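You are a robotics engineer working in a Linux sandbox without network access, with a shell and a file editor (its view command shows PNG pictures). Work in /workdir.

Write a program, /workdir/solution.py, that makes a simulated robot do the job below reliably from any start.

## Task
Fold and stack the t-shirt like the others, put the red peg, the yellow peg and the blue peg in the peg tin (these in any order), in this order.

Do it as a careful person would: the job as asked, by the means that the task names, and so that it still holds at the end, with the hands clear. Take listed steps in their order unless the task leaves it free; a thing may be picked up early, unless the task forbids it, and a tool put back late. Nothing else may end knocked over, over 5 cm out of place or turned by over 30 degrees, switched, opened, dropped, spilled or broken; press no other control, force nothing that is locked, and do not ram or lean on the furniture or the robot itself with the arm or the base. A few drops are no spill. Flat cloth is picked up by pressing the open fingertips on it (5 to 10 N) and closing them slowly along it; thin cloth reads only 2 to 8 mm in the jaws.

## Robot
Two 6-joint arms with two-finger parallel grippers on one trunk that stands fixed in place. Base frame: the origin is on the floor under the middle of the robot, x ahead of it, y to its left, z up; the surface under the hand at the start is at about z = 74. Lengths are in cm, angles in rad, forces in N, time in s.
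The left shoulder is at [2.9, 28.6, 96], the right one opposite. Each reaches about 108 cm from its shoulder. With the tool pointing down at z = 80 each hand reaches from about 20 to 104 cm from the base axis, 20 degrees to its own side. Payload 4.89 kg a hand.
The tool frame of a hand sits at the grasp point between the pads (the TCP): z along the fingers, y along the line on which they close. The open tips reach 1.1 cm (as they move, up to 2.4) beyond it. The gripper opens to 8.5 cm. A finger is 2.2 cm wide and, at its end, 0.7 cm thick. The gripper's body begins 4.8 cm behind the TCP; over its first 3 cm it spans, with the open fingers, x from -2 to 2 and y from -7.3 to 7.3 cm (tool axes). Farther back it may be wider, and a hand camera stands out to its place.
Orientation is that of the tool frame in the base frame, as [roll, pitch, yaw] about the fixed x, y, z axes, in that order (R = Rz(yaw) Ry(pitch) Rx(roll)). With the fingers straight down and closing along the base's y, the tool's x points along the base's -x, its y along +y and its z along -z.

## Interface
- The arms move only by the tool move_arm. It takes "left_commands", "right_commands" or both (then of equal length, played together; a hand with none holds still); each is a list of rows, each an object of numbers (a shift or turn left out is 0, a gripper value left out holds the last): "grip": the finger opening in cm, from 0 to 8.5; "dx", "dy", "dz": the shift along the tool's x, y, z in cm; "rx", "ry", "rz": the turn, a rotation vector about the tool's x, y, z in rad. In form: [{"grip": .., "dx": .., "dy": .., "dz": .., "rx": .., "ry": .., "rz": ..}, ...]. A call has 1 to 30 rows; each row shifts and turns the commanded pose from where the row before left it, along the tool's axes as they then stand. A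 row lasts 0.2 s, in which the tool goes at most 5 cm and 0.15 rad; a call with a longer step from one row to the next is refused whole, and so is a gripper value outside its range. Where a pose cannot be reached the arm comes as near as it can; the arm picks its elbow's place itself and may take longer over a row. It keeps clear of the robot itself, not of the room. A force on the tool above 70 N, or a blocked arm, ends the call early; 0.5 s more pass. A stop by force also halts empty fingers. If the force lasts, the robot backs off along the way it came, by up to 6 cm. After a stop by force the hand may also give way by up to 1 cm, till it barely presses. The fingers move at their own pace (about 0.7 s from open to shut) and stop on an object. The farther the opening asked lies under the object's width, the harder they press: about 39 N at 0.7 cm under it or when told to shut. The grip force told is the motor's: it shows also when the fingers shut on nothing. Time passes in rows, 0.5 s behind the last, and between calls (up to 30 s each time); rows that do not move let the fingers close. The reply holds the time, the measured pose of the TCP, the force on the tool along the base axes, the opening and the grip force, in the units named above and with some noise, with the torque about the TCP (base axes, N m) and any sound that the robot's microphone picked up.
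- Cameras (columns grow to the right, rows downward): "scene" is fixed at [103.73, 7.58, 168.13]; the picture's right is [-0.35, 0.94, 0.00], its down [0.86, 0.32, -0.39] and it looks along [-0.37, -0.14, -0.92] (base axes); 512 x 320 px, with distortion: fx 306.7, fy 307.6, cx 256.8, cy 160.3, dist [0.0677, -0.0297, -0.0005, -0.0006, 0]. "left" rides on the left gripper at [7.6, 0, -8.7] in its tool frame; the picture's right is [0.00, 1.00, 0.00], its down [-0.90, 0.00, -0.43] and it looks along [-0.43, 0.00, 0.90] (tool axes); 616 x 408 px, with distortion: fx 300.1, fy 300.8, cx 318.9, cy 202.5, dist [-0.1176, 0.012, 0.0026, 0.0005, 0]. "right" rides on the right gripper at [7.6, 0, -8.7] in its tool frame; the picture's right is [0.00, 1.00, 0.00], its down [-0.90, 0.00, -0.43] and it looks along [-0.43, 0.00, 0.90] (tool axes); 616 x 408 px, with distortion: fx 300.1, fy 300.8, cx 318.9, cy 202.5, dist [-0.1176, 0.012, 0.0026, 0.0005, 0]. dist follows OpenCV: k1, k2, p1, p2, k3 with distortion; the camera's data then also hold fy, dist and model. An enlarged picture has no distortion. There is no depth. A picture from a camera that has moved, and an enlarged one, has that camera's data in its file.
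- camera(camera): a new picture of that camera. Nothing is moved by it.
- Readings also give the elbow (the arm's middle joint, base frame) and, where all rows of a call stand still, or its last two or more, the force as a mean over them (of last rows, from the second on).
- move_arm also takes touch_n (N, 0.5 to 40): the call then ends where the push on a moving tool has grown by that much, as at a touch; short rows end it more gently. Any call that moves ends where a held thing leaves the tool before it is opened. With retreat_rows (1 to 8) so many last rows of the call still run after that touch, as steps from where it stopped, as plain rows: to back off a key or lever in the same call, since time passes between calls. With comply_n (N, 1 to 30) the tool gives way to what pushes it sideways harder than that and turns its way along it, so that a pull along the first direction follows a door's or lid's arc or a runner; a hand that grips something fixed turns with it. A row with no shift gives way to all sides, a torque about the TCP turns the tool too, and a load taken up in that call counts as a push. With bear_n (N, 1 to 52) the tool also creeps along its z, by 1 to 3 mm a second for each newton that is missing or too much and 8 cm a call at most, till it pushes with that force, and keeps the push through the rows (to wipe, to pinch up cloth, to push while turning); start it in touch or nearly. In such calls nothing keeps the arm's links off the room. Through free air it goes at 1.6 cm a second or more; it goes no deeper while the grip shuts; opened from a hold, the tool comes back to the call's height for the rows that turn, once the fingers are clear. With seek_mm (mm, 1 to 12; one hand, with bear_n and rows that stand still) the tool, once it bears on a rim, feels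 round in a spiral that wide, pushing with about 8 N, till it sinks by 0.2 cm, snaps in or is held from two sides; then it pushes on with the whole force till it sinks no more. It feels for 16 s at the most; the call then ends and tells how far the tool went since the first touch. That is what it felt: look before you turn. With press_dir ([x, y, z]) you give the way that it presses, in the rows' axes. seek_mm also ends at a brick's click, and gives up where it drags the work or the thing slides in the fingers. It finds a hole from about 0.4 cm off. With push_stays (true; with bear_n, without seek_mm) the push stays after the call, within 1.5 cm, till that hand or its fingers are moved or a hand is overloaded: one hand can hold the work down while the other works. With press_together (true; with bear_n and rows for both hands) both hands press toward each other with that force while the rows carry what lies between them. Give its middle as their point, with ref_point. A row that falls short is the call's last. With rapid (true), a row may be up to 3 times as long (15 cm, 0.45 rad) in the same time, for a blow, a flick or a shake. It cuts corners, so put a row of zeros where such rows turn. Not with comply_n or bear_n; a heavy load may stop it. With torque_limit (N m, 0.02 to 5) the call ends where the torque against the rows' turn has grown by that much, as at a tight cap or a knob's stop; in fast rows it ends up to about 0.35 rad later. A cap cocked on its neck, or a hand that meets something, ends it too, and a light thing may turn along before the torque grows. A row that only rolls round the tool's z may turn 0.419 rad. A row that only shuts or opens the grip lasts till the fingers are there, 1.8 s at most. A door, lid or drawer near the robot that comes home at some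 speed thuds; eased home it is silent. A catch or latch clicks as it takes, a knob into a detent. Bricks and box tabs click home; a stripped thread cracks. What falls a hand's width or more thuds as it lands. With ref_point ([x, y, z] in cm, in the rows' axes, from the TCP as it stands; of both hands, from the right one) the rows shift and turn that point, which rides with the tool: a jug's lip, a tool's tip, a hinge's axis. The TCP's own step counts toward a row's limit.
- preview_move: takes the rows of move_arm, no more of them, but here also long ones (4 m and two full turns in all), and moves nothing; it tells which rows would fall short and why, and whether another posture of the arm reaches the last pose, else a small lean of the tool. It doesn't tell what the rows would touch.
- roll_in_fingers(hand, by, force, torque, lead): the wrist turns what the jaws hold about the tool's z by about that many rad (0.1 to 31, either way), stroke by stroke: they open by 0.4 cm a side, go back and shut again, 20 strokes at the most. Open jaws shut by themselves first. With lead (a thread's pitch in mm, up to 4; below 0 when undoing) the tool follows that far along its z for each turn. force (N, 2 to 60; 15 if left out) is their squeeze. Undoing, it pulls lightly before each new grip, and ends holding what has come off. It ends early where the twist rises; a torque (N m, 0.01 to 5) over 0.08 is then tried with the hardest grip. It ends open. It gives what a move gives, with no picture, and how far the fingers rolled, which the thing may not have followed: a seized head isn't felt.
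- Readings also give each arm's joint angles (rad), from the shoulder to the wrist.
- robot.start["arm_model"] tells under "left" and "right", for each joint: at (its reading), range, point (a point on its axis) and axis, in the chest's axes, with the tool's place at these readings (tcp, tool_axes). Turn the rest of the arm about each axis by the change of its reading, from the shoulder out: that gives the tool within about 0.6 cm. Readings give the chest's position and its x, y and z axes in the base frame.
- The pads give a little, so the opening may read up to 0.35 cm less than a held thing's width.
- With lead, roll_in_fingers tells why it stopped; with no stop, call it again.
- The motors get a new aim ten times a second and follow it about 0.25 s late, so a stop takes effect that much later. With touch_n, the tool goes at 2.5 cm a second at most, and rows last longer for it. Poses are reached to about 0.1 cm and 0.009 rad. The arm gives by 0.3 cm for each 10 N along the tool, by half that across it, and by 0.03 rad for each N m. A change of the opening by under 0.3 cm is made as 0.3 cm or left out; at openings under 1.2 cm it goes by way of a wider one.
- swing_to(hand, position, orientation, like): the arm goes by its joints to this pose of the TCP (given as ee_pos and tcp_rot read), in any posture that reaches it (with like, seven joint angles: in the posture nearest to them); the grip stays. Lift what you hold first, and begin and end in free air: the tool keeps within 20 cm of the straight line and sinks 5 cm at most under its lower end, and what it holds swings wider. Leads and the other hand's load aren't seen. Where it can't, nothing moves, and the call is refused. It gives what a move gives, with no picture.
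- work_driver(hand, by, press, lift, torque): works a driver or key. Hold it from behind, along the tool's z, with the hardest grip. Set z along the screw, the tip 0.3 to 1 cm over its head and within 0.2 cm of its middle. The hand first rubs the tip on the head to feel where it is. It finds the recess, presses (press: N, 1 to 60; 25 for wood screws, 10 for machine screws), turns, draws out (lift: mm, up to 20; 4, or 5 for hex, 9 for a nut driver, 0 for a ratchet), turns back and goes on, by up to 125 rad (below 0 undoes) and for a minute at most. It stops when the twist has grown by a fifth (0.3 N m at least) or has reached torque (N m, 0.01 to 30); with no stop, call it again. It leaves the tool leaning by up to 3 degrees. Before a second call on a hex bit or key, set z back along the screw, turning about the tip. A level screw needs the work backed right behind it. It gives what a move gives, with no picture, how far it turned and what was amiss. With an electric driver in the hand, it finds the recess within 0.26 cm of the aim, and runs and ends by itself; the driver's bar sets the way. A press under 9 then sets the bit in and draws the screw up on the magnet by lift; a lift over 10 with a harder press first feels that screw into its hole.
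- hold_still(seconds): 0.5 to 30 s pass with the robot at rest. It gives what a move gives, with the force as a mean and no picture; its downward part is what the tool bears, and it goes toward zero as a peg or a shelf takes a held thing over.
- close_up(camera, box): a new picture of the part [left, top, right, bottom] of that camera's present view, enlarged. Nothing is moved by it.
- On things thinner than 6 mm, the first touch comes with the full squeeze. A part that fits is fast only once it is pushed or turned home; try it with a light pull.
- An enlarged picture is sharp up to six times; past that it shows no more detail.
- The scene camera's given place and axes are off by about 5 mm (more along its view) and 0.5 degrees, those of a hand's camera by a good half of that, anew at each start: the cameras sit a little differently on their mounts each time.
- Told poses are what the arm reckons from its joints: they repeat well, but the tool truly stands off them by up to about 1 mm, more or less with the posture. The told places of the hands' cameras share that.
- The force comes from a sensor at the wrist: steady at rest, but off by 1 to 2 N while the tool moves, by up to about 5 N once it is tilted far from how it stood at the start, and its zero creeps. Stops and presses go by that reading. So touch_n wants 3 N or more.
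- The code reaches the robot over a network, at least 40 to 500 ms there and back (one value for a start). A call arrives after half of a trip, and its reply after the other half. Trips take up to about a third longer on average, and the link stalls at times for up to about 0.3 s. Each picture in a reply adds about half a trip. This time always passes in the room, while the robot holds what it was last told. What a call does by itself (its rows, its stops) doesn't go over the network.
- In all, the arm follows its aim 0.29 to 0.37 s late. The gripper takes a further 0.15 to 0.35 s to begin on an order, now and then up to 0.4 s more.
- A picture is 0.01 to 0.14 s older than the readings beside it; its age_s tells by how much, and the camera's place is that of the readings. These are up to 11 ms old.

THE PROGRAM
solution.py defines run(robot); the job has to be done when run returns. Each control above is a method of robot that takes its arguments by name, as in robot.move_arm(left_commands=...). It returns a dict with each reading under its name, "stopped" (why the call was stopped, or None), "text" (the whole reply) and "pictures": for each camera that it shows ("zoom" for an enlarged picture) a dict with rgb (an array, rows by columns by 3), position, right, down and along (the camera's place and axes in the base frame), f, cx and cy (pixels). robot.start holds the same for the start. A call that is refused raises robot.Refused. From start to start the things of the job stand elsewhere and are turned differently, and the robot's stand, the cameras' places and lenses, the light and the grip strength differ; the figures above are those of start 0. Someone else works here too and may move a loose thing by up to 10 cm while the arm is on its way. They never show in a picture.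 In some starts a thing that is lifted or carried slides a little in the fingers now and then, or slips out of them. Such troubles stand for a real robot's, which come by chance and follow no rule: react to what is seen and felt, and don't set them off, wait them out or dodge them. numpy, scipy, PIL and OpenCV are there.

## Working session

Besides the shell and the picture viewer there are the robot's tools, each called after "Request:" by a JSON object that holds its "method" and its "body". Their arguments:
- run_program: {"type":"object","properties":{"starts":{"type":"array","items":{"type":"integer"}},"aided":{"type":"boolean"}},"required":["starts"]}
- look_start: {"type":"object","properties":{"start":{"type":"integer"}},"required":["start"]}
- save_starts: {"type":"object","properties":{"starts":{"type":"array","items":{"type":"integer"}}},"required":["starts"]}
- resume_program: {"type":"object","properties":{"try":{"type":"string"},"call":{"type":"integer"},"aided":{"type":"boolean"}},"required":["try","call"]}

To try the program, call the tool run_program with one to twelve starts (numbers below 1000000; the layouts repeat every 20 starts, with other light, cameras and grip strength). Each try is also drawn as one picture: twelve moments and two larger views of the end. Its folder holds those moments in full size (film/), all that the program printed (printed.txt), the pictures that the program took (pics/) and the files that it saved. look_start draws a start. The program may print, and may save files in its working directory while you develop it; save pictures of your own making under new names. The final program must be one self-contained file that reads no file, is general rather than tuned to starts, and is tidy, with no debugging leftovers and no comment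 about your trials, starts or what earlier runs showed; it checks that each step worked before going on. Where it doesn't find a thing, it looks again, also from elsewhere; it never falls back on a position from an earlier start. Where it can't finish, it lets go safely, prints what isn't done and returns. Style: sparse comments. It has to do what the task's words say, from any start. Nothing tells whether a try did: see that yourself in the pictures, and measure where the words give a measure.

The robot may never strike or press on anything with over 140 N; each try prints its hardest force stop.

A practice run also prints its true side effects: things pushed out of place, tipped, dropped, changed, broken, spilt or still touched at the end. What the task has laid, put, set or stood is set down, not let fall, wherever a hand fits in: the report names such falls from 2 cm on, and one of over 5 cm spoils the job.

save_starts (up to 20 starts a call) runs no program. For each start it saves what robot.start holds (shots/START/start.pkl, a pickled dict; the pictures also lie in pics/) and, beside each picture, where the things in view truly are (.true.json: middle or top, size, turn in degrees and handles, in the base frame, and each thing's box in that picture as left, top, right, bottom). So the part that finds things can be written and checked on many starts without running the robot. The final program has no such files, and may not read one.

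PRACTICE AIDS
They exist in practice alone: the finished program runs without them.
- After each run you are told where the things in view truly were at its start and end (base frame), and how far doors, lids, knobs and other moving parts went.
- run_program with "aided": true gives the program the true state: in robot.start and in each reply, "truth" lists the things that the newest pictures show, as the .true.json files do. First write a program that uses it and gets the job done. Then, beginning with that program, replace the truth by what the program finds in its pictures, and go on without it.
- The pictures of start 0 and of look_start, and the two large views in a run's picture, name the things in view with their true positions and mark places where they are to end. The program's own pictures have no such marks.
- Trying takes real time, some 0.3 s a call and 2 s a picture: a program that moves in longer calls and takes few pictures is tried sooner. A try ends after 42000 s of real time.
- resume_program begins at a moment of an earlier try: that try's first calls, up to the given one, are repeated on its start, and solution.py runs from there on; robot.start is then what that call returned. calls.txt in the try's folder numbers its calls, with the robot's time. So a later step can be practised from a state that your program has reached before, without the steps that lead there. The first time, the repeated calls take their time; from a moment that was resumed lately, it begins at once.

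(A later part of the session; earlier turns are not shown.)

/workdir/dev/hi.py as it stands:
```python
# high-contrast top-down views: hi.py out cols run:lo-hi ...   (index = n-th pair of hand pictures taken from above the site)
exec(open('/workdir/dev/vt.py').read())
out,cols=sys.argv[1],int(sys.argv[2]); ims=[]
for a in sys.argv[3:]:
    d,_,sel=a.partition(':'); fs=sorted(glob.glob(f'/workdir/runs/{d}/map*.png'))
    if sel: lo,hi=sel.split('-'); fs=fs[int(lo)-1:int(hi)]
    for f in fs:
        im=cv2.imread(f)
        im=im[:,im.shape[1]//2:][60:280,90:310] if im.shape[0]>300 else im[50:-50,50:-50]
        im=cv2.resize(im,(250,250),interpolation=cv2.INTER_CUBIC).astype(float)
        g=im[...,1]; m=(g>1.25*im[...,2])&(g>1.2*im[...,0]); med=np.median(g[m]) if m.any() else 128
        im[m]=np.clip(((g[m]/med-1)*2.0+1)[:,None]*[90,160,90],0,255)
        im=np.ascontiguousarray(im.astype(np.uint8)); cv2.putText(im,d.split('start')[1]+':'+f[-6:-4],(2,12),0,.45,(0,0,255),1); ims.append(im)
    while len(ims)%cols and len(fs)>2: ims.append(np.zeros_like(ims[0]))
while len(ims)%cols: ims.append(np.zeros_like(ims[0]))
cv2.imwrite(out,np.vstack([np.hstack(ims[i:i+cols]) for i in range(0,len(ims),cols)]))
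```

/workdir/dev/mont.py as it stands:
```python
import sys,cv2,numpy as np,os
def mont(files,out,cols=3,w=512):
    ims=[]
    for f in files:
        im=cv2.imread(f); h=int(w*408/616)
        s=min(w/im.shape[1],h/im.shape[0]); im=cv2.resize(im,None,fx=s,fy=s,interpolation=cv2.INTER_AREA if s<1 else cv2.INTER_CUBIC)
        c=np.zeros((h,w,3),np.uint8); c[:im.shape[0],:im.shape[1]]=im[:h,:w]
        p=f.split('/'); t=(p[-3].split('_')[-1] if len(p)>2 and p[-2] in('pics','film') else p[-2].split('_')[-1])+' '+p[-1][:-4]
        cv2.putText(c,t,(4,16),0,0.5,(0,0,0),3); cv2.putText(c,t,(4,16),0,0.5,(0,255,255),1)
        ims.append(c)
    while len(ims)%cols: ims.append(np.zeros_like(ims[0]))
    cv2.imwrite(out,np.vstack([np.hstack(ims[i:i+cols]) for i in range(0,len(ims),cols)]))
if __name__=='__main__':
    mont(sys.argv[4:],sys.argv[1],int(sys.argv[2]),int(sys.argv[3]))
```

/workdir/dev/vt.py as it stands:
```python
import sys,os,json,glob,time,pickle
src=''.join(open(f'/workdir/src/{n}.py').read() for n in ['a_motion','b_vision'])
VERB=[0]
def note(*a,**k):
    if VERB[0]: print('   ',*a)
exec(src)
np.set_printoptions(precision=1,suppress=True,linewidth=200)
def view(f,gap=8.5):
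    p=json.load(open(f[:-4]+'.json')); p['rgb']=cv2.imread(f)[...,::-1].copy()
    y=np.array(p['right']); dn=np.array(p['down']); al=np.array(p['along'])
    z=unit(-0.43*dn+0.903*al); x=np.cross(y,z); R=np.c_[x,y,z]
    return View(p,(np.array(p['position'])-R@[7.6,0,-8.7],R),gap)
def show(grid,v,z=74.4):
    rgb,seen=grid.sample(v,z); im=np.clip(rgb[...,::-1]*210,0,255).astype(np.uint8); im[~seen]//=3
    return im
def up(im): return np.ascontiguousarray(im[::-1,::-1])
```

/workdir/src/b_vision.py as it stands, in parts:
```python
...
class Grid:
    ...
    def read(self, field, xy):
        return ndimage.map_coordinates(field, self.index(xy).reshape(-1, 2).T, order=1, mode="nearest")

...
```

Request:
{"method": "run_program", "body": {"starts": [4,10,12,5,14,7], "aided": true}}

```text
start 4: the program ran to its end; ended at 491 s after 211 calls; force stops 0; side effects: none; picture: runs/014_start4/film.png
truly, at the start (base frame, cm): green t-shirt middle [81.6, -18.6, 77.0], its own corners (two of the hem, then the upper outer ends) [[78.3, -17.0, 74.1], [80.0, -11.3, 74.2], [77.7, -14.8, 76.3], [85.0, -19.0, 74.1]], the middle of its top edge [85.8, -12.7, 74.3], 21% lying open; red peg middle [68.6, -0.5, 74.8], turned 50.0 degrees; tin top [93.9, 17.3, 74.4], turned -119.0 degrees; yellow peg middle [75.8, 15.8, 74.8], turned -76.0 degrees; blue peg middle [63.7, 14.6, 74.8], turned -126.0 degrees; peg tin middle [93.9, 17.3, 76.2], turned -119.0 degrees
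truly, at the end (base frame, cm): green t-shirt middle [85.6, -54.0, 79.7], its own corners (two of the hem, then the upper outer ends) [[91.6, -52.4, 78.8], [91.7, -59.4, 79.5], [91.6, -55.0, 80.0], [92.4, -52.0, 79.0]], the middle of its top edge [97.5, -54.5, 78.3], 29% lying open; red peg middle [92.1, 14.2, 75.2], turned -30.0 degrees; tin top [93.7, 17.3, 74.4], turned -120.0 degrees; yellow peg middle [95.1, 19.7, 75.2], turned -29.0 degrees; blue peg middle [93.6, 16.9, 75.2], turned 150.0 degrees

start 10: the program ran to its end; ended at 391 s after 206 calls; force stops 0; side effects: none; picture: runs/014_start10/film.png
truly, at the start (base frame, cm): green t-shirt middle [75.2, -35.3, 77.0], its own corners (two of the hem, then the upper outer ends) [[71.6, -34.6, 74.1], [71.8, -28.7, 74.2], [70.4, -32.6, 76.3], [78.6, -34.8, 74.1]], the middle of its top edge [77.8, -28.5, 74.3], 21% lying open; red peg middle [66.6, 23.1, 74.8], turned 72.0 degrees; tin top [73.1, 5.4, 74.4], turned -105.0 degrees; yellow peg middle [60.3, 19.9, 74.8], turned -72.0 degrees; blue peg middle [58.3, -14.3, 74.8], turned -143.0 degrees; peg tin middle [73.1, 5.4, 76.2], turned -105.0 degrees; folded blue t-shirt middle [73.1, -61.1, 77.1], turned -84.0 degrees; folded yellow t-shirt middle [74.5, -61.4, 75.0], turned -86.0 degrees
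truly, at the end (base frame, cm): green t-shirt middle [72.7, -59.9, 79.5], its own corners (two of the hem, then the upper outer ends) [[76.2, -54.8, 79.4], [76.9, -63.3, 79.3], [79.5, -65.1, 79.0], [78.1, -61.6, 78.2]], the middle of its top edge [85.3, -58.5, 76.7], 30% lying open; red peg middle [72.6, 2.4, 75.2], turned 165.0 degrees; tin top [73.4, 5.5, 74.4], turned -105.0 degrees; yellow peg middle [74.5, 8.5, 75.2], turned -14.0 degrees; blue peg middle [73.7, 5.5, 75.2], turned 165.0 degrees

start 12: the program ran to its end; ended at 410 s after 212 calls; force stops 0; side effects: none; picture: runs/014_start12/film.png
truly, at the start (base frame, cm): green t-shirt middle [80.6, -27.8, 77.0], its own corners (two of the hem, then the upper outer ends) [[77.4, -26.1, 74.1], [79.3, -20.5, 74.2], [76.8, -23.9, 76.3], [84.0, -28.4, 74.1]], the middle of its top edge [85.0, -22.1, 74.3], 21% lying open; red peg middle [85.0, 21.4, 74.8], turned 172.0 degrees; tin top [87.9, -2.3, 74.4], turned -108.0 degrees; yellow peg middle [82.9, 14.3, 74.8], turned 156.0 degrees; blue peg middle [69.7, 14.9, 74.8], turned -115.0 degrees; folded blue t-shirt middle [81.5, -62.3, 77.1], turned -90.0 degrees
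truly, at the end (base frame, cm): green t-shirt middle [79.3, -62.0, 79.7], its own corners (two of the hem, then the upper outer ends) [[86.0, -57.9, 80.2], [86.0, -66.1, 79.3], [86.1, -66.7, 79.4], [83.2, -62.3, 80.3]], the middle of its top edge [90.7, -60.9, 78.3], 29% lying open; red peg middle [86.3, -6.5, 75.2], turned 161.0 degrees; tin top [87.6, -3.0, 74.4], turned -110.0 degrees; yellow peg middle [88.8, -0.8, 75.2], turned 159.0 degrees; blue peg middle [87.2, -3.7, 75.2], turned 167.0 degrees

start 5: the program ran to its end; ended at 470 s after 220 calls; force stops 0; side effects: none; picture: runs/014_start5/film.png
truly, at the start (base frame, cm): green t-shirt middle [87.6, -17.6, 77.0], its own corners (two of the hem, then the upper outer ends) [[84.0, -16.8, 74.1], [84.3, -10.9, 74.2], [82.9, -14.8, 76.3], [91.0, -17.3, 74.1]], the middle of its top edge [90.3, -10.9, 74.3], 21% lying open; red peg middle [66.1, 23.8, 74.8], turned 55.0 degrees; tin top [83.6, 17.5, 74.4], turned -108.0 degrees; yellow peg middle [64.6, 3.9, 74.8], turned 43.0 degrees; blue peg middle [80.5, 0.1, 74.8], turned -133.0 degrees
truly, at the end (base frame, cm): green t-shirt middle [84.9, -48.1, 79.7], its own corners (two of the hem, then the upper outer ends) [[89.9, -41.5, 78.8], [93.4, -51.2, 79.4], [92.7, -49.0, 79.8], [89.1, -45.6, 79.4]], the middle of its top edge [95.4, -43.2, 78.6], 28% lying open; red peg middle [82.5, 14.2, 75.2], turned -20.0 degrees; tin top [83.5, 17.5, 74.4], turned -110.0 degrees; yellow peg middle [84.7, 20.3, 75.2], turned -19.0 degrees; blue peg middle [83.4, 17.4, 75.2], turned 160.0 degrees

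start 14: the program ran to its end; ended at 491 s after 221 calls; force stops 0; side effects: none; picture: runs/014_start14/film.png
truly, at the start (base frame, cm): green t-shirt middle [84.2, -26.1, 77.0], its own corners (two of the hem, then the upper outer ends) [[80.7, -25.1, 74.1], [81.4, -19.2, 74.2], [79.7, -23.0, 76.3], [87.6, -26.0, 74.1]], the middle of its top edge [87.4, -19.6, 74.3], 21% lying open; red peg middle [74.0, 25.1, 74.8], turned 94.0 degrees; tin top [81.9, 10.6, 74.4], turned -54.0 degrees; yellow peg middle [53.7, -0.5, 74.8], turned -109.0 degrees; blue peg middle [64.0, 8.5, 74.8], turned -60.0 degrees; folded blue t-shirt middle [74.3, -53.3, 77.1], turned -108.0 degrees; folded yellow t-shirt middle [75.0, -54.2, 75.0], turned -110.0 degrees; peg tin middle [81.9, 10.6, 76.2], turned -54.0 degrees
truly, at the end (base frame, cm): green t-shirt middle [72.0, -51.9, 79.6], its own corners (two of the hem, then the upper outer ends) [[82.0, -50.5, 78.6], [77.3, -57.4, 79.5], [75.9, -59.4, 80.2], [79.0, -49.3, 80.3]], the middle of its top edge [82.6, -55.1, 78.3], 27% lying open; red peg middle [84.0, 7.6, 75.2], turned -145.0 degrees; tin top [82.1, 10.4, 74.4], turned -55.0 degrees; yellow peg middle [80.0, 12.9, 75.2], turned 36.0 degrees; blue peg middle [81.8, 10.2, 75.2], turned 36.0 degrees

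start 7: the program ran to its end; ended at 381 s after 195 calls; force stops 0; side effects: none; picture: runs/014_start7/film.png
truly, at the start (base frame, cm): green t-shirt middle [73.2, -7.1, 77.0], its own corners (two of the hem, then the upper outer ends) [[70.4, -4.8, 74.1], [73.4, 0.3, 74.2], [70.3, -2.5, 76.3], [76.4, -8.3, 74.1]], the middle of its top edge [78.7, -2.3, 74.3], 21% lying open; red peg middle [73.7, 41.6, 74.8], turned 94.0 degrees; tin top [86.2, 26.3, 74.4], turned -82.0 degrees; yellow peg middle [49.2, 20.4, 74.8], turned 17.0 degrees; blue peg middle [77.2, 14.6, 74.8], turned 24.0 degrees; peg tin middle [86.2, 26.3, 76.2], turned -82.0 degrees
truly, at the end (base frame, cm): green t-shirt middle [86.7, -36.3, 79.7], its own corners (two of the hem, then the upper outer ends) [[90.8, -30.4, 80.4], [93.9, -37.1, 79.8], [93.7, -34.0, 79.3], [93.2, -37.2, 79.1]], the middle of its top edge [96.9, -31.1, 78.3], 28% lying open; red peg middle [86.3, 21.9, 75.2], turned -176.0 degrees; tin top [86.4, 25.6, 74.4], turned -85.0 degrees; yellow peg middle [86.0, 28.4, 75.2], turned 7.0 degrees; blue peg middle [86.2, 25.3, 75.2], turned 2.0 degrees
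```

```bash
cd /workdir; for d in runs/014_*; do echo "== $d"; cat $d/printed.txt | tail -3; grep -E "^(fit|span|put down|strip|bundle|stacked|pushed|failed|folded)" $d/log.txt | sed 's/0.0x0.0 top 74.0//; s/ top 7[0-9.]*//g' | cut -c1-190; grep -o "blue \[.*" $d/log.txt | sed -n '1p;$p'; done; python3 dev/mont.py v/a.png 6 320 $(for d in runs/014_*; do ls $d/pics/*zoom.png | tail -4 | sed -n '1p'; done) $(for d in runs/014_*; do ls $d/pics/*zoom.png | tail -4 | sed -n '2p'; done) $(for d in runs/014_*; do ls $d/pics/*zoom.png | tail -4 | sed -n '3p'; done) $(for d in runs/014_*; do ls $d/pics/*zoom.png | tail -1; done)
```

```text
== runs/014_start10
span 41.42 False
fit Box(73.6,0.5 177deg ) 6.66 39.75
fit Box(79.0,0.0 180deg ) 1.02 41.62
folded side [ -1.5 -23.9] [41.3  9.1] [6.5 7.5 7.8 8.  8.  8.  8.3 8.6 8.8 8.8 9.1 8.8] [-16.  -16.  -16.  -15.7 -15.7 -15.7 -15.7 -15.9 -21.2 -22.7 -23.9 -18.9]
folded side [-2.2 -8.2] [41.3 10.1] [ 8.   8.8  9.3  9.3  9.3  9.3  9.3  9.6  9.8  9.8 10.1 10.1] [-7.  -7.  -7.2 -7.5 -7.5 -7.5 -7.7 -7.7 -7.7 -7.9 -8.2 -8.2]
strip Box(59.5,-0.9 180deg 43.5x18.2)
bundle Box(46.7,-1.2 166deg 25.1x18.6) 0.33
stacked [-11.4  -8.8] [12.6  9.9] Box(68.2,-25.3 6deg 24.0x18.7) 0.21 0.92 35.44 [0.2 0.4] map10
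pushed Box(72.7,-61.2 6deg 21.3x17.6) Box(73.3,-59.8 8deg 24.7x19.0)
blue [73.1, -61.1, 77.1] 6.0/0 yellow [74.5, -61.4, 75.0] 4.0/0
blue [73.1, -60.3, 77.1] 6.0/0
== runs/014_start12
span 47.00 True
span 40.03 False
fit Box(86.7,-0.2 173deg ) 5.92 31.25
fit Box(90.6,-0.4 179deg ) 0.74 36.38
folded side [ -1.5 -24.3] [41.   8.9] [8.1 8.1 8.2 8.5 8.5 8.6 8.9 8.9 8.7 8.7 8.8 8.8] [-15.7 -15.6 -15.6 -15.8 -15.7 -16.  -16.2 -20.4 -22.3 -24.3 -21.  -17.7]
folded side [-1.7 -8.6] [40.8  9.8] [8.6 8.9 8.9 9.  9.  9.3 9.6 9.6 9.7 9.7 9.8 9.8] [-7.2 -7.6 -7.8 -8.  -8.  -8.2 -8.4 -8.4 -8.3 -8.5 -8.5 -8.2]
strip Box(71.0,-0.6 180deg 42.5x18.2)
bundle Box(60.1,-0.7 178deg 22.0x18.7) 0.21
stacked [-11.4 -10. ] [11.6  9.4] Box(66.6,-27.3 0deg 23.0x19.4) 0.20 0.93 40.20 [-1.8  0.8] map10
pushed Box(66.5,-62.5 0deg 21.8x17.8) Box(66.2,-62.2 -1deg 23.3x20.0)
pushed Box(81.0,-62.5 0deg 21.8x17.8) Box(80.2,-62.0 -0deg 23.5x20.0)
blue [81.5, -62.3, 77.1] 0.0/0 yellow [82.5, -63.2, 75.0] -3.0/0
blue [80.3, -61.5, 77.1] 1.0/0 yellow [81.1, -62.0, 75.0] -1.0/0
== runs/014_start14
span 44.96 False
fit Box(77.6,-1.3 175deg ) 7.22 30.38
fit Box(82.5,-0.4 -180deg ) 1.05 38.81
folded side [ -1.2 -19.8] [40.8  8. ] [5.4 5.8 6.6 7.1 7.3 7.5 7.8 7.7 7.7 8.  7.9 7.9] [-16.4 -16.4 -16.4 -16.4 -16.2 -16.2 -16.2 -16.5 -17.8 -18.8 -19.6 -17.8]
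folded side [-2.  -7.9] [40.8  8.8] [7.4 7.8 8.1 8.1 8.3 8.5 8.8 8.7 8.5 8.5 8.4 8.7] [-5.9 -6.2 -6.7 -6.7 -7.  -7.2 -7.2 -7.3 -7.3 -7.6 -7.6 -7.8]
strip Box(63.1,-1.0 180deg 42.8x16.5)
bundle Box(52.0,-1.0 180deg 22.0x16.5) 0.25
stacked [-12.   -9.3] [10.8  9.3] Box(65.5,-28.2 -19deg 22.6x18.5) 0.36 0.92 34.88 [-2.3  0.7] map10
pushed Box(59.7,-48.1 -18deg 21.6x18.0) Box(59.5,-46.5 -22deg 23.0x18.9)
pushed Box(73.8,-52.7 -18deg 21.6x18.0) Box(72.7,-51.7 -18deg 23.1x19.1)
blue [74.3, -53.3, 77.1] -18.0/0 yellow [75.0, -54.2, 75.0] -20.0/0
blue [73.5, -52.3, 77.1] -16.0/0 yellow [73.8, -53.0, 75.0] -18.0/0
== runs/014_start4
span 47.00 True
fit Box(77.8,0.0 178deg ) 7.46 35.75
fit Box(83.4,-1.0 175deg ) 1.33 35.50
folded side [ -1.8 -20.1] [41.6  9.8] [8.  8.2 8.7 9.  9.2 9.4 9.4 9.6 9.7 9.7 9.6 9.4] [-16.9 -16.4 -16.2 -15.9 -15.7 -15.7 -15.4 -15.5 -17.4 -19.5 -19.9 -18.5]
folded side [-1.7 -7.3] [41.5 10.6] [ 8.8  9.   9.5  9.7 10.  10.  10.2 10.2 10.4 10.4 10.6 10.4] [-6.6 -6.6 -6.9 -7.2 -7.2 -7.2 -7.2 -7.2 -7.2 -7.2 -7.  -6.7]
strip Box(63.6,-0.9 177deg 43.2x17.8)
bundle Box(52.6,-0.3 175deg 22.4x18.1) 0.18
stacked [-11.3 -10.1] [11.9  9.4] Box(66.4,-24.6 1deg 22.9x19.0) 0.37 0.95 37.72 [-0.9  0.1] map10
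pushed Box(69.8,-57.0 5deg 21.7x17.8) Box(69.8,-57.1 2deg 23.4x19.5)
pushed Box(87.3,-55.0 5deg 21.7x17.8) Box(86.6,-54.9 4deg 23.3x19.5)
blue [87.5, -54.2, 77.1] 5.0/0 yellow [88.9, -54.6, 75.0] 2.0/0
blue [86.3, -53.7, 77.1] 6.0/0 yellow [87.3, -53.7, 75.0] 5.0/0
== runs/014_start5
span 44.99 False
fit Box(82.3,-1.8 178deg ) 8.17 27.38
fit Box(87.7,-0.7 -180deg ) 0.93 33.25
folded side [ -0.9 -23.9] [40.   8.9] [6.3 7.2 7.7 8.  8.2 8.4 8.7 8.6 8.9 8.6 8.6 8.6] [-16.2 -16.  -15.8 -15.8 -15.8 -15.6 -15.6 -19.9 -21.4 -23.1 -22.4 -16.2]
folded side [-2.  -7.9] [40.   9.9] [8.  8.7 9.  9.2 9.4 9.4 9.7 9.9 9.9 9.6 9.8 9.6] [-6.  -6.5 -6.3 -6.5 -6.8 -7.1 -7.3 -7.1 -7.1 -7.4 -7.7 -7.7]
strip Box(68.7,-2.3 178deg 42.1x17.6)
bundle Box(58.0,-1.8 180deg 21.5x18.0) 0.38
stacked [-10.9  -9.5] [11.5  9. ] Box(72.8,-24.3 24deg 22.2x18.6) 0.46 0.92 35.04 [-1.3  0.2] map10
pushed Box(85.8,-48.2 27deg 21.0x17.4) Box(86.0,-47.9 25deg 22.6x18.9)
blue [85.6, -47.8, 77.1] 27.0/0 yellow [86.9, -48.3, 75.0] 24.0/0
blue [85.8, -47.5, 77.1] 27.0/0 yellow [86.9, -47.7, 75.0] 26.0/0
== runs/014_start7
span 47.00 True
span 45.30 False
fit Box(78.6,4.8 179deg ) 6.52 44.69
fit Box(82.6,3.5 179deg ) 1.02 42.38
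folded side [ -2.  -24.5] [41.2  9. ] [7.8 8.1 8.4 8.4 8.7 8.8 8.8 8.9 8.9 8.9 8.7 8.5] [-16.2 -16.2 -16.1 -16.1 -16.1 -16.2 -16.2 -20.4 -22.1 -24.1 -22.5 -17.7]
folded side [-1.8 -7.7] [41.2  9.8] [9.3 9.3 9.4 9.4 9.7 9.8 9.8 9.6 9.7 9.7 9.5 9.3] [-5.5 -6.2 -6.6 -6.8 -6.8 -7.  -7.  -7.2 -7.1 -7.3 -7.5 -7.7]
strip Box(62.9,2.7 178deg 43.1x17.4)
bundle Box(52.1,3.0 177deg 22.7x17.3) 0.23
stacked [-12.2 -11. ] [11.9  8.9] Box(77.2,-18.9 25deg 23.1x19.6) 0.43 0.91 37.48 [-1.8  0.8] map10
pushed Box(87.5,-36.0 31deg 21.9x18.0) Box(87.4,-36.5 26deg 23.5x20.1)
blue [87.4, -35.6, 77.1] 30.0/0 yellow [88.6, -36.1, 75.0] 27.0/0
blue [87.1, -35.2, 77.1] 29.0/0 yellow [88.3, -35.3, 75.0] 28.0/0
```

View /workdir/v/a.png

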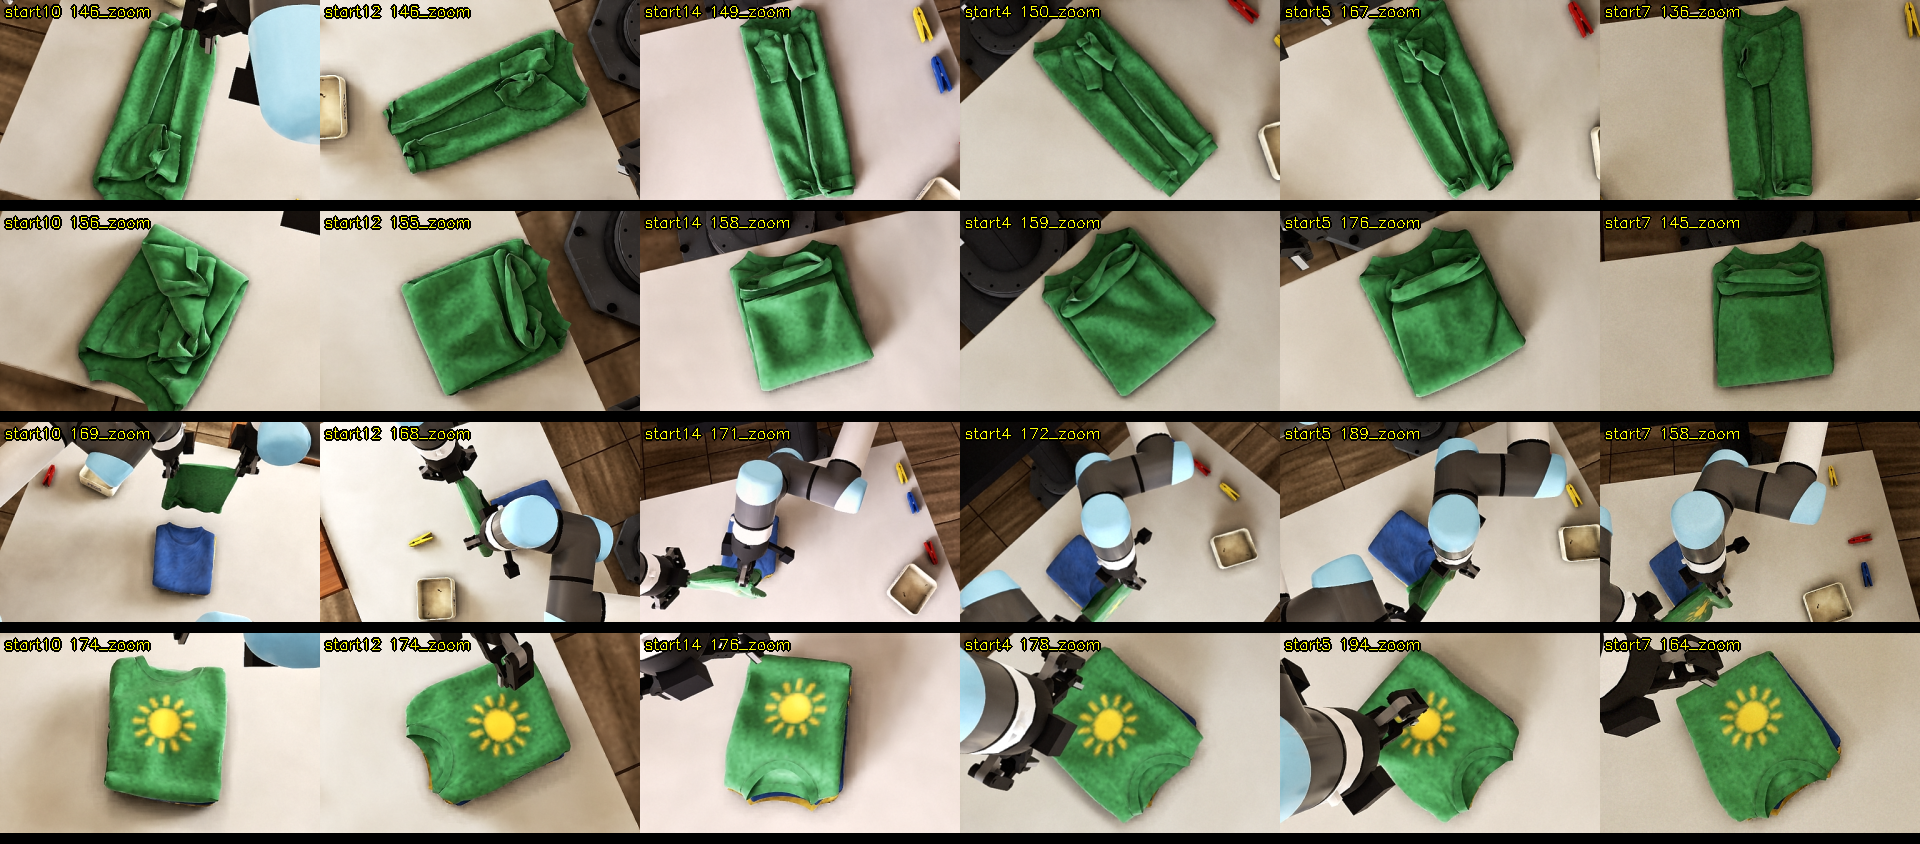

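```bash
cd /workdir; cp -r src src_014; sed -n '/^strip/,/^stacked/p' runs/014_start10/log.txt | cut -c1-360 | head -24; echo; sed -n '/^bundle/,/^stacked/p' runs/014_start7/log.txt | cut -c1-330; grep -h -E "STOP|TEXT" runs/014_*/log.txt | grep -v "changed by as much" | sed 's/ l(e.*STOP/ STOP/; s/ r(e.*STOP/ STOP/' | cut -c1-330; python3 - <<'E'
import cv2,glob,numpy as np
ims=[]
for d in sorted(glob.glob('/workdir/runs/014_*')):
    im=cv2.imread(d+'/map10.png'); h=im.shape[0]
    ims.append(cv2.resize(im[50:-50,50:-50],(600,600),interpolation=cv2.INTER_CUBIC))
cv2.imwrite('/workdir/v/a.png',np.vstack([np.hstack(ims[:3]),np.hstack(ims[3:])]))
E
```

```text
strip Box(59.5,-0.9 180deg 43.5x18.2 top 74.0)
  #119 t=240.4 r=2 peek [59.5 -0.9] 28
pinch {left:[79.3 5.6 74.6|-1.57|0.00 -0.10] right:[77.8 -6.9 74.6|1.57|0.00 0.10]}
  #120 t=243.9 r=33 move 7 {left:[79.3 5.6 74.6|-1.57|0.00 -0.10] right:[77.8 -6.9 74.6|1.57|0.00 0.10]} l(e=0.2 g=3.01 F=[ 0 -1  1]) r(e=0.2 g=3.01 F=[1 0 1])
  #121 t=246.0 r=52 move 7 {left:[77.8 5.6 74.6|-1.57|0.00 -0.10] right:[76.3 -6.9 74.6|1.57|0.00 0.10]} l(e=0.2 g=0.40 F=[0 0 9]) r(e=0.3 g=0.28 F=[0 0 8])
  #122 t=247.4 r=32 move 20 {left:[41.7 5.8 76.3|-1.57|0.80 -0.10] right:[43.1 -6.9 76.3|1.57|0.80 0.10]} l(e=33.9 g=0.09 F=[0 0 0]) r(e=31.6 g=0.25 F=[0 0 0]) STOP stopped in row 4 (left hand): the held thing left the tool; the commanded pose is now the 
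  #123 t=250.5 r=64 move 12 {left:[41.7 5.8 76.3|-1.57|0.80 -0.10] right:[43.1 -6.9 76.3|1.57|0.80 0.10]} l(e=0.1 g=0.09 F=[ 1  1 -1]) r(e=0.1 g=0.25 F=[ 0 -2 -1])
  #124 t=253.0 r=45 move 6 {left:[38.9 6.1 88.1|-1.57|0.40 -0.05] right:[40.2 -7.2 88.1|1.57|0.40 0.05]} l(e=0.1 g=2.36 F=[ 0  0 -1]) r(e=0.1 g=2.45 F=[0 0 0])
  #125 t=255.7 r=7 move 6 {left:[50.5 16.0 125.0|0.00|-0.00 0.00] right:[50.5 -16.0 125.0|0.00|-0.00 0.00]} l(e=0.2 g=8.53 F=[0 0 0]) r(e=0.1 g=8.53 F=[0 0 0])
  #126 t=255.7 r=1 look left truth [[52.5, -6.1, 78.6], [40.9, -2.9, 77.0], [39.6, -5.4, 76.2], [43.4, -1.9, 77.3]] neck [35.7, 1.5, 74.2] open 0.3 top 79.0
  #127 t=255.7 r=1 look right
cloth 422 0.00 [47. -1.] map09
bundle Box(46.7,-1.2 166deg 25.1x18.6 top 74.0) 0.33
  #128 t=255.7 r=1 peek [46.7 -1.2] 20
  #129 t=259.0 r=7 move 6 {left:[48.0 45.0 112.0|0.00|0.00 0.00] right:[72.6 -61.2 106.0|-0.28|0.00 0.00]} l(e=0.1 g=8.53 F=[0 0 0]) r(e=0.0 g=8.53 F=[0 0 0])
  #130 t=259.0 r=2 look right
pinpoint the pile Box(72.6,-61.2 8deg 21.5x17.4 top 77.2)
dock Box(67.5,-25.5 8deg 21.5x17.4 top 78.0)
  #131 t=261.1 r=5 move 5 {left:[48.0 45.0 112.0|0.00|0.00 0.00] right:[72.6 -61.2 77.4|0.14|0.00 0.00]} l(e=0.2 g=8.03 F=[0 0 0]) r(e=0.1 g=8.03 F=[0 0 0])
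  #132 t=266.8 r=36 move 25 {right:[67.5 -25.0 77.4|0.14|0.00 0.00]} r(e=1.1 g=8.15 F=[ 0 -4  9])
  #133 t=267.9 r=7 move 2 {right:[67.5 -25.1 84.1|0.14|0.00 0.00]} r(e=0.2 g=8.53 F=[0 0 0])
  #134 t=269.3 r=6 move 3 {left:[48.0 45.0 112.0|0.00|0.00 0.00] right:[67.5 -25.5 106.0|0.26|0.00 0.00]} l(e=0.2 g=8.53 F=[ 0 -1 -1]) r(e=0.2 g=8.53 F=[0 0 0])
  #135 t=269.3 r=1 look right blue [68.2, -25.9, 77.1] 6.0/0 yellow [69.6, -26.3, 75.0] 3.0/0
pinpoint the pile Box(67.6,-26.0 6deg 21.3x17.6 top 77.2)

bundle Box(52.1,3.0 177deg 22.7x17.3 top 74.0) 0.23
  #118 t=245.9 r=2 peek [52.1  3. ] 20
  #119 t=248.9 r=6 move 6 {left:[48.0 45.0 112.0|0.00|0.00 0.00] right:[87.3 -36.2 106.0|0.07|0.00 0.00]} l(e=0.1 g=8.52 F=[-1  1 -1]) r(e=0.1 g=8.52 F=[-1  1  0])
  #120 t=248.9 r=2 look right
pinpoint the pile Box(87.2,-36.1 31deg 22.0x18.1 top 77.1)
dock Box(76.4,-18.1 31deg 22.0x18.1 top 77.9)
  #121 t=252.0 r=8 move 5 {left:[48.0 45.0 112.0|0.00|0.00 0.00] right:[87.2 -36.1 77.3|0.54|0.00 0.00]} l(e=0.2 g=8.04 F=[0 0 0]) r(e=0.1 g=8.04 F=[0 0 0])
  #122 t=256.0 r=21 move 16 {right:[76.2 -17.7 77.3|0.54|0.00 0.00]} r(e=1.0 g=8.16 F=[ 2 -3 10])
  #123 t=257.8 r=7 move 2 {right:[76.6 -17.9 84.1|0.54|0.00 0.00]} r(e=0.4 g=8.52 F=[0 0 0])
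  #124 t=259.1 r=3 move 3 {left:[48.0 45.0 112.0|0.00|0.00 0.00] right:[76.4 -18.1 106.0|0.33|0.00 0.00]} l(e=0.1 g=8.52 F=[-1  0  0]) r(e=0.4 g=8.52 F=[-1  0  0])
  #125 t=259.1 r=1 look right blue [77.0, -17.8, 77.1] 30.0/0 yellow [78.2, -18.3, 75.0] 27.0/0
pinpoint the pile Box(76.9,-18.3 31deg 21.9x18.0 top 77.1)
pinch {left:[63.2 9.3 74.3|-1.62|-0.00 -0.00] right:[62.5 -4.4 74.3|1.52|0.00 0.00]}
  #126 t=261.6 r=16 move 7 {left:[63.2 9.3 74.3|-1.62|-0.00 -0.00] right:[62.5 -4.4 74.3|1.52|0.00 0.00]} l(e=0.4 g=4.56 F=[-1  0  6]) r(e=0.3 g=4.56 F=[-1  0  6])
  #127 t=264.4 r=105 move 7 {left:[60.9 9.4 74.3|-1.62|-0.00 -0.00] right:[60.3 -4.3 74.3|1.52|0.00 0.00]} l(e=0.6 g=0.32 F=[ 2  0 10]) r(e=0.5 g=0.56 F=[ 2  1 10])
  #128 t=270.4 r=206 move 26 {left:[85.6 -4.8 102.5|-1.03|0.26 -0.15] right:[92.9 -17.0 102.5|2.11|0.22 0.06]} l(e=0.5 g=0.20 F=[ 1 -1 -1]) r(e=0.4 g=0.53 F=[-2  3  0])
  #129 t=270.4 r=9 peek truth [[86.5, -9.0, 83.8], [90.4, -16.3, 84.9], [90.0, -12.4, 85.7], [90.4, -15.7, 87.6]] neck [91.2, -9.6, 81.5] open 0.11 top 103.9
  #130 t=274.2 r=117 move 14 {left:[64.9 -17.2 80.2|-1.03|0.69 0.41] right:[72.2 -29.4 80.2|2.11|0.69 0.41]} l(e=0.5 g=0.20 F=[1 0 0]) r(e=0.4 g=0.53 F=[-1  1  0])
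  #131 t=276.8 r=55 move 6 {left:[62.4 -18.7 92.0|-1.03|0.34 0.21] right:[69.7 -30.9 92.0|2.11|0.34 0.21]} l(e=0.5 g=2.60 F=[ 0  0 -1]) r(e=0.3 g=2.60 F=[0 0 0])
  #132 t=279.2 r=7 move 8 {left:[48.0 45.0 112.0|0.00|0.00 0.00] right:[76.9 -18.3 108.0|0.32|0.00 0.00]} l(e=0.4 g=8.52 F=[0 0 0]) r(e=0.4 g=8.52 F=[ 0  0 -1])
  #133 t=279.2 r=2 look right truth [[80.6, -12.9, 80.4], [83.8, -19.6, 79.8], [83.5, -16.6, 79.4], [83.1, -19.8, 79.1]] neck [86.8, -13.5, 78.6] open 0.28 top 81.8
stacked [-12.2 -11. ] [11.9  8.9] Box(77.2,-18.9 25deg 23.1x19.6 top 74.0) 0.43 0.91 37.48 [-1.8  0.8] map10
  #122 t=247.4 r=32 move 20 {left:[41.7 5.8 76.3|-1.57|0.80 -0.10] right:[43.1 -6.9 76.3|1.57|0.80 0.10]} STOP stopped in row 4 (left hand): the held thing left the tool; the commanded pose is now the 
  #40 t=89.1 r=7 move 9 {left:[79.5 33.5 76.7|0.00|0.00 0.00]} STOP stopped in row 9 (left hand): the held thing left the tool; the commanded pose is now the 
```

View /workdir/v/a.png

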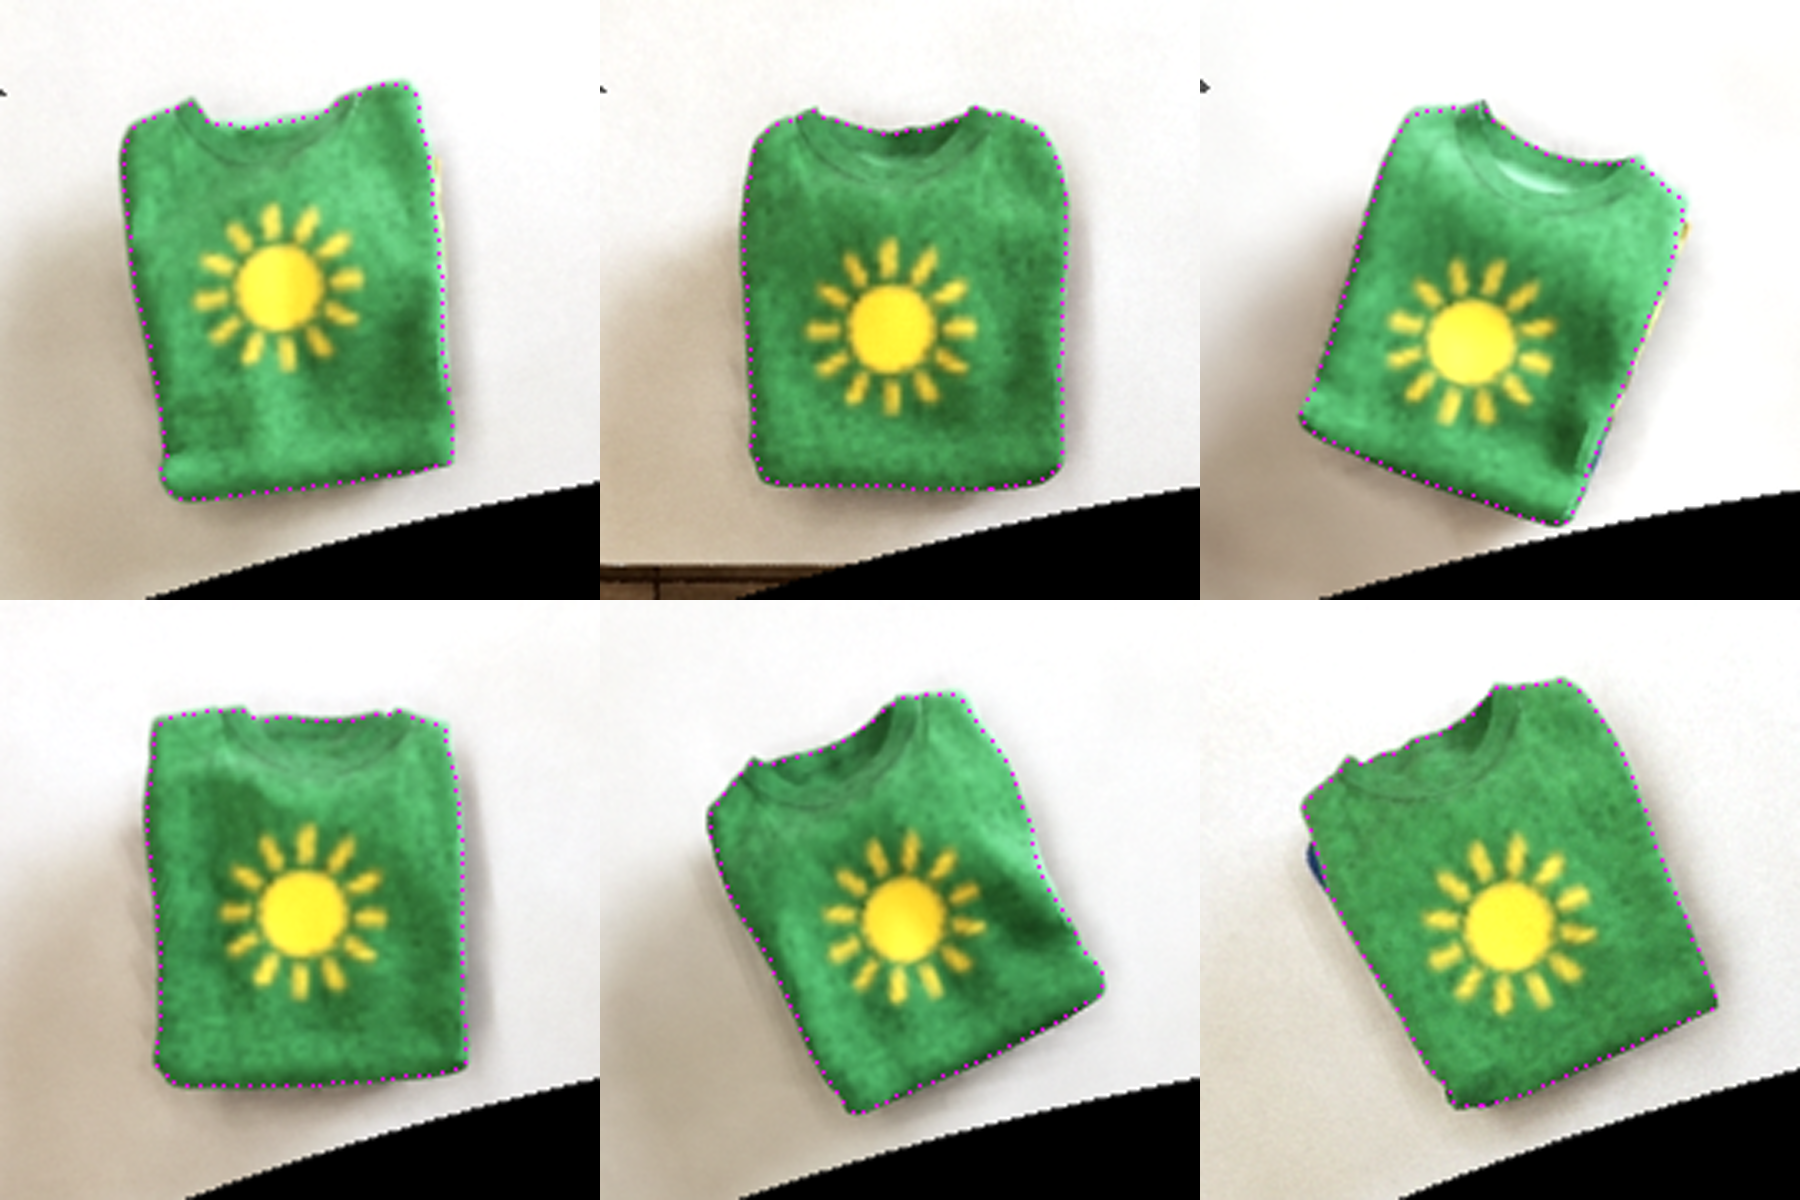

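```bash
cd /workdir; python3 - <<'E'
import re,glob
for d in sorted(glob.glob('runs/014_*'))+['runs/013_start1','runs/013_start3']:
    L=open(d+'/log.txt').read().splitlines(); out=[]
    for i,l in enumerate(L):
        if l.startswith('pinch'):
            gs=[re.findall(r'g=([\d.]+)',x) for x in L[i+2:i+8] if ' move ' in x]
            held=[g for g in gs if g and all(float(v)<1.5 for v in g)]
            out.append('/'.join(held[0])+'>'+'/'.join(held[-1]) if held else 'X')
    print(d[5:],' '.join(out[-5:]))
    print('   tops',re.findall(r'open ([\d.]+) top ([\d.]+)','\n'.join(L))[-9:])
    print('   real',sum(int(x) for x in re.findall(r' r=(\d+) ','\n'.join(L))))
E
python3 dev/hi.py v/a.png 6 014_start10:5-10 014_start12:5-10 014_start14:5-10 014_start4:5-10 014_start5:5-10 014_start7:5-10
```

```text
014_start10 0.28/0.28>0.28/0.28 0.28/0.28>0.25/0.28 0.31/0.31>0.31/0.28 0.40/0.28>0.09/0.25 0.81/0.59>0.65/0.53
   tops [('0.6', '77.2'), ('0.77', '77.1'), ('0.94', '76.0'), ('0.72', '77.5'), ('0.49', '77.7'), ('0.3', '79.0'), ('0.1', '103.9'), ('0.3', '81.5'), ('0.3', '81.5')]
   real 4347
014_start12 0.36/0.44>0.32/0.27 0.44/0.27>0.32/0.27 0.32/0.21>0.32/0.21 0.61/0.71>0.44/0.48 0.67/0.67>0.61/0.63
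   tops [('0.77', '77.3'), ('0.91', '76.1'), ('0.72', '77.3'), ('0.49', '78.3'), ('0.26', '78.3'), ('0.09', '103.8'), ('0.28', '81.8'), ('0.28', '81.8'), ('0.29', '81.8')]
   real 4286
014_start14 0.32/0.32>0.32/0.32 0.36/0.27>0.27/0.27 0.24/0.65>0.27/0.48 0.48/0.65>0.41/0.44 0.59/0.71>0.53/0.68
   tops [('0.73', '76.6'), ('0.87', '76.0'), ('0.66', '76.9'), ('0.46', '77.2'), ('0.25', '78.4'), ('0.09', '104.3'), ('0.27', '81.6'), ('0.27', '81.6'), ('0.27', '81.7')]
   real 4732
014_start4 0.28/0.48>0.25/0.48 0.36/0.31>0.36/0.36 0.36/0.76>0.36/0.67 0.36/0.36>0.28/0.25 0.84/0.67>0.76/0.64
   tops [('0.75', '76.6'), ('0.91', '77.3'), ('0.73', '77.3'), ('0.49', '78.2'), ('0.27', '79.2'), ('0.09', '104.1'), ('0.28', '81.9'), ('0.28', '81.9'), ('0.29', '81.9')]
   real 4729
014_start5 0.32/0.32>0.32/0.32 0.45/0.24>0.35/0.24 0.38/0.32>0.38/0.24 0.38/0.28>0.32/0.24 0.66/0.63>0.59/0.59
   tops [('0.62', '76.6'), ('0.73', '76.7'), ('0.89', '76.4'), ('0.7', '77.6'), ('0.46', '78.0'), ('0.25', '79.0'), ('0.09', '103.7'), ('0.28', '82.2'), ('0.28', '82.1')]
   real 4755
014_start7 0.44/0.32>0.44/0.32 0.59/0.27>0.44/0.27 0.48/0.48>0.48/0.27 0.68/0.27>0.53/0.27 0.32/0.56>0.20/0.53
   tops [('0.63', '76.4'), ('0.75', '76.7'), ('0.91', '76.7'), ('0.72', '77.0'), ('0.46', '78.1'), ('0.26', '78.4'), ('0.11', '103.9'), ('0.28', '81.8'), ('0.28', '81.8')]
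   real 4206
013_start1 0.36/0.40>0.36/0.40 0.44/0.32>0.40/0.32 0.32/0.40>0.32/0.36 0.40/0.48>0.32/0.36 0.67/0.61>0.63/0.48
   tops [('0.73', '76.6'), ('0.71', '76.4'), ('0.49', '77.5'), ('0.5', '77.7'), ('0.26', '78.0'), ('0.26', '78.3'), ('0.1', '104.0'), ('0.29', '81.7'), ('0.29', '81.6')]
   real 5258
013_start3 0.37/0.37>0.37/0.37 0.15/0.37>0.15/0.37 0.31/0.31>0.28/0.28 0.37/0.40>0.28/0.37 0.43/0.56>0.31/0.43
   tops [('0.72', '76.9'), ('0.73', '76.8'), ('0.48', '77.5'), ('0.49', '77.5'), ('0.27', '79.0'), ('0.28', '79.1'), ('0.1', '103.9'), ('0.31', '81.6'), ('0.31', '81.6')]
   real 5975
```

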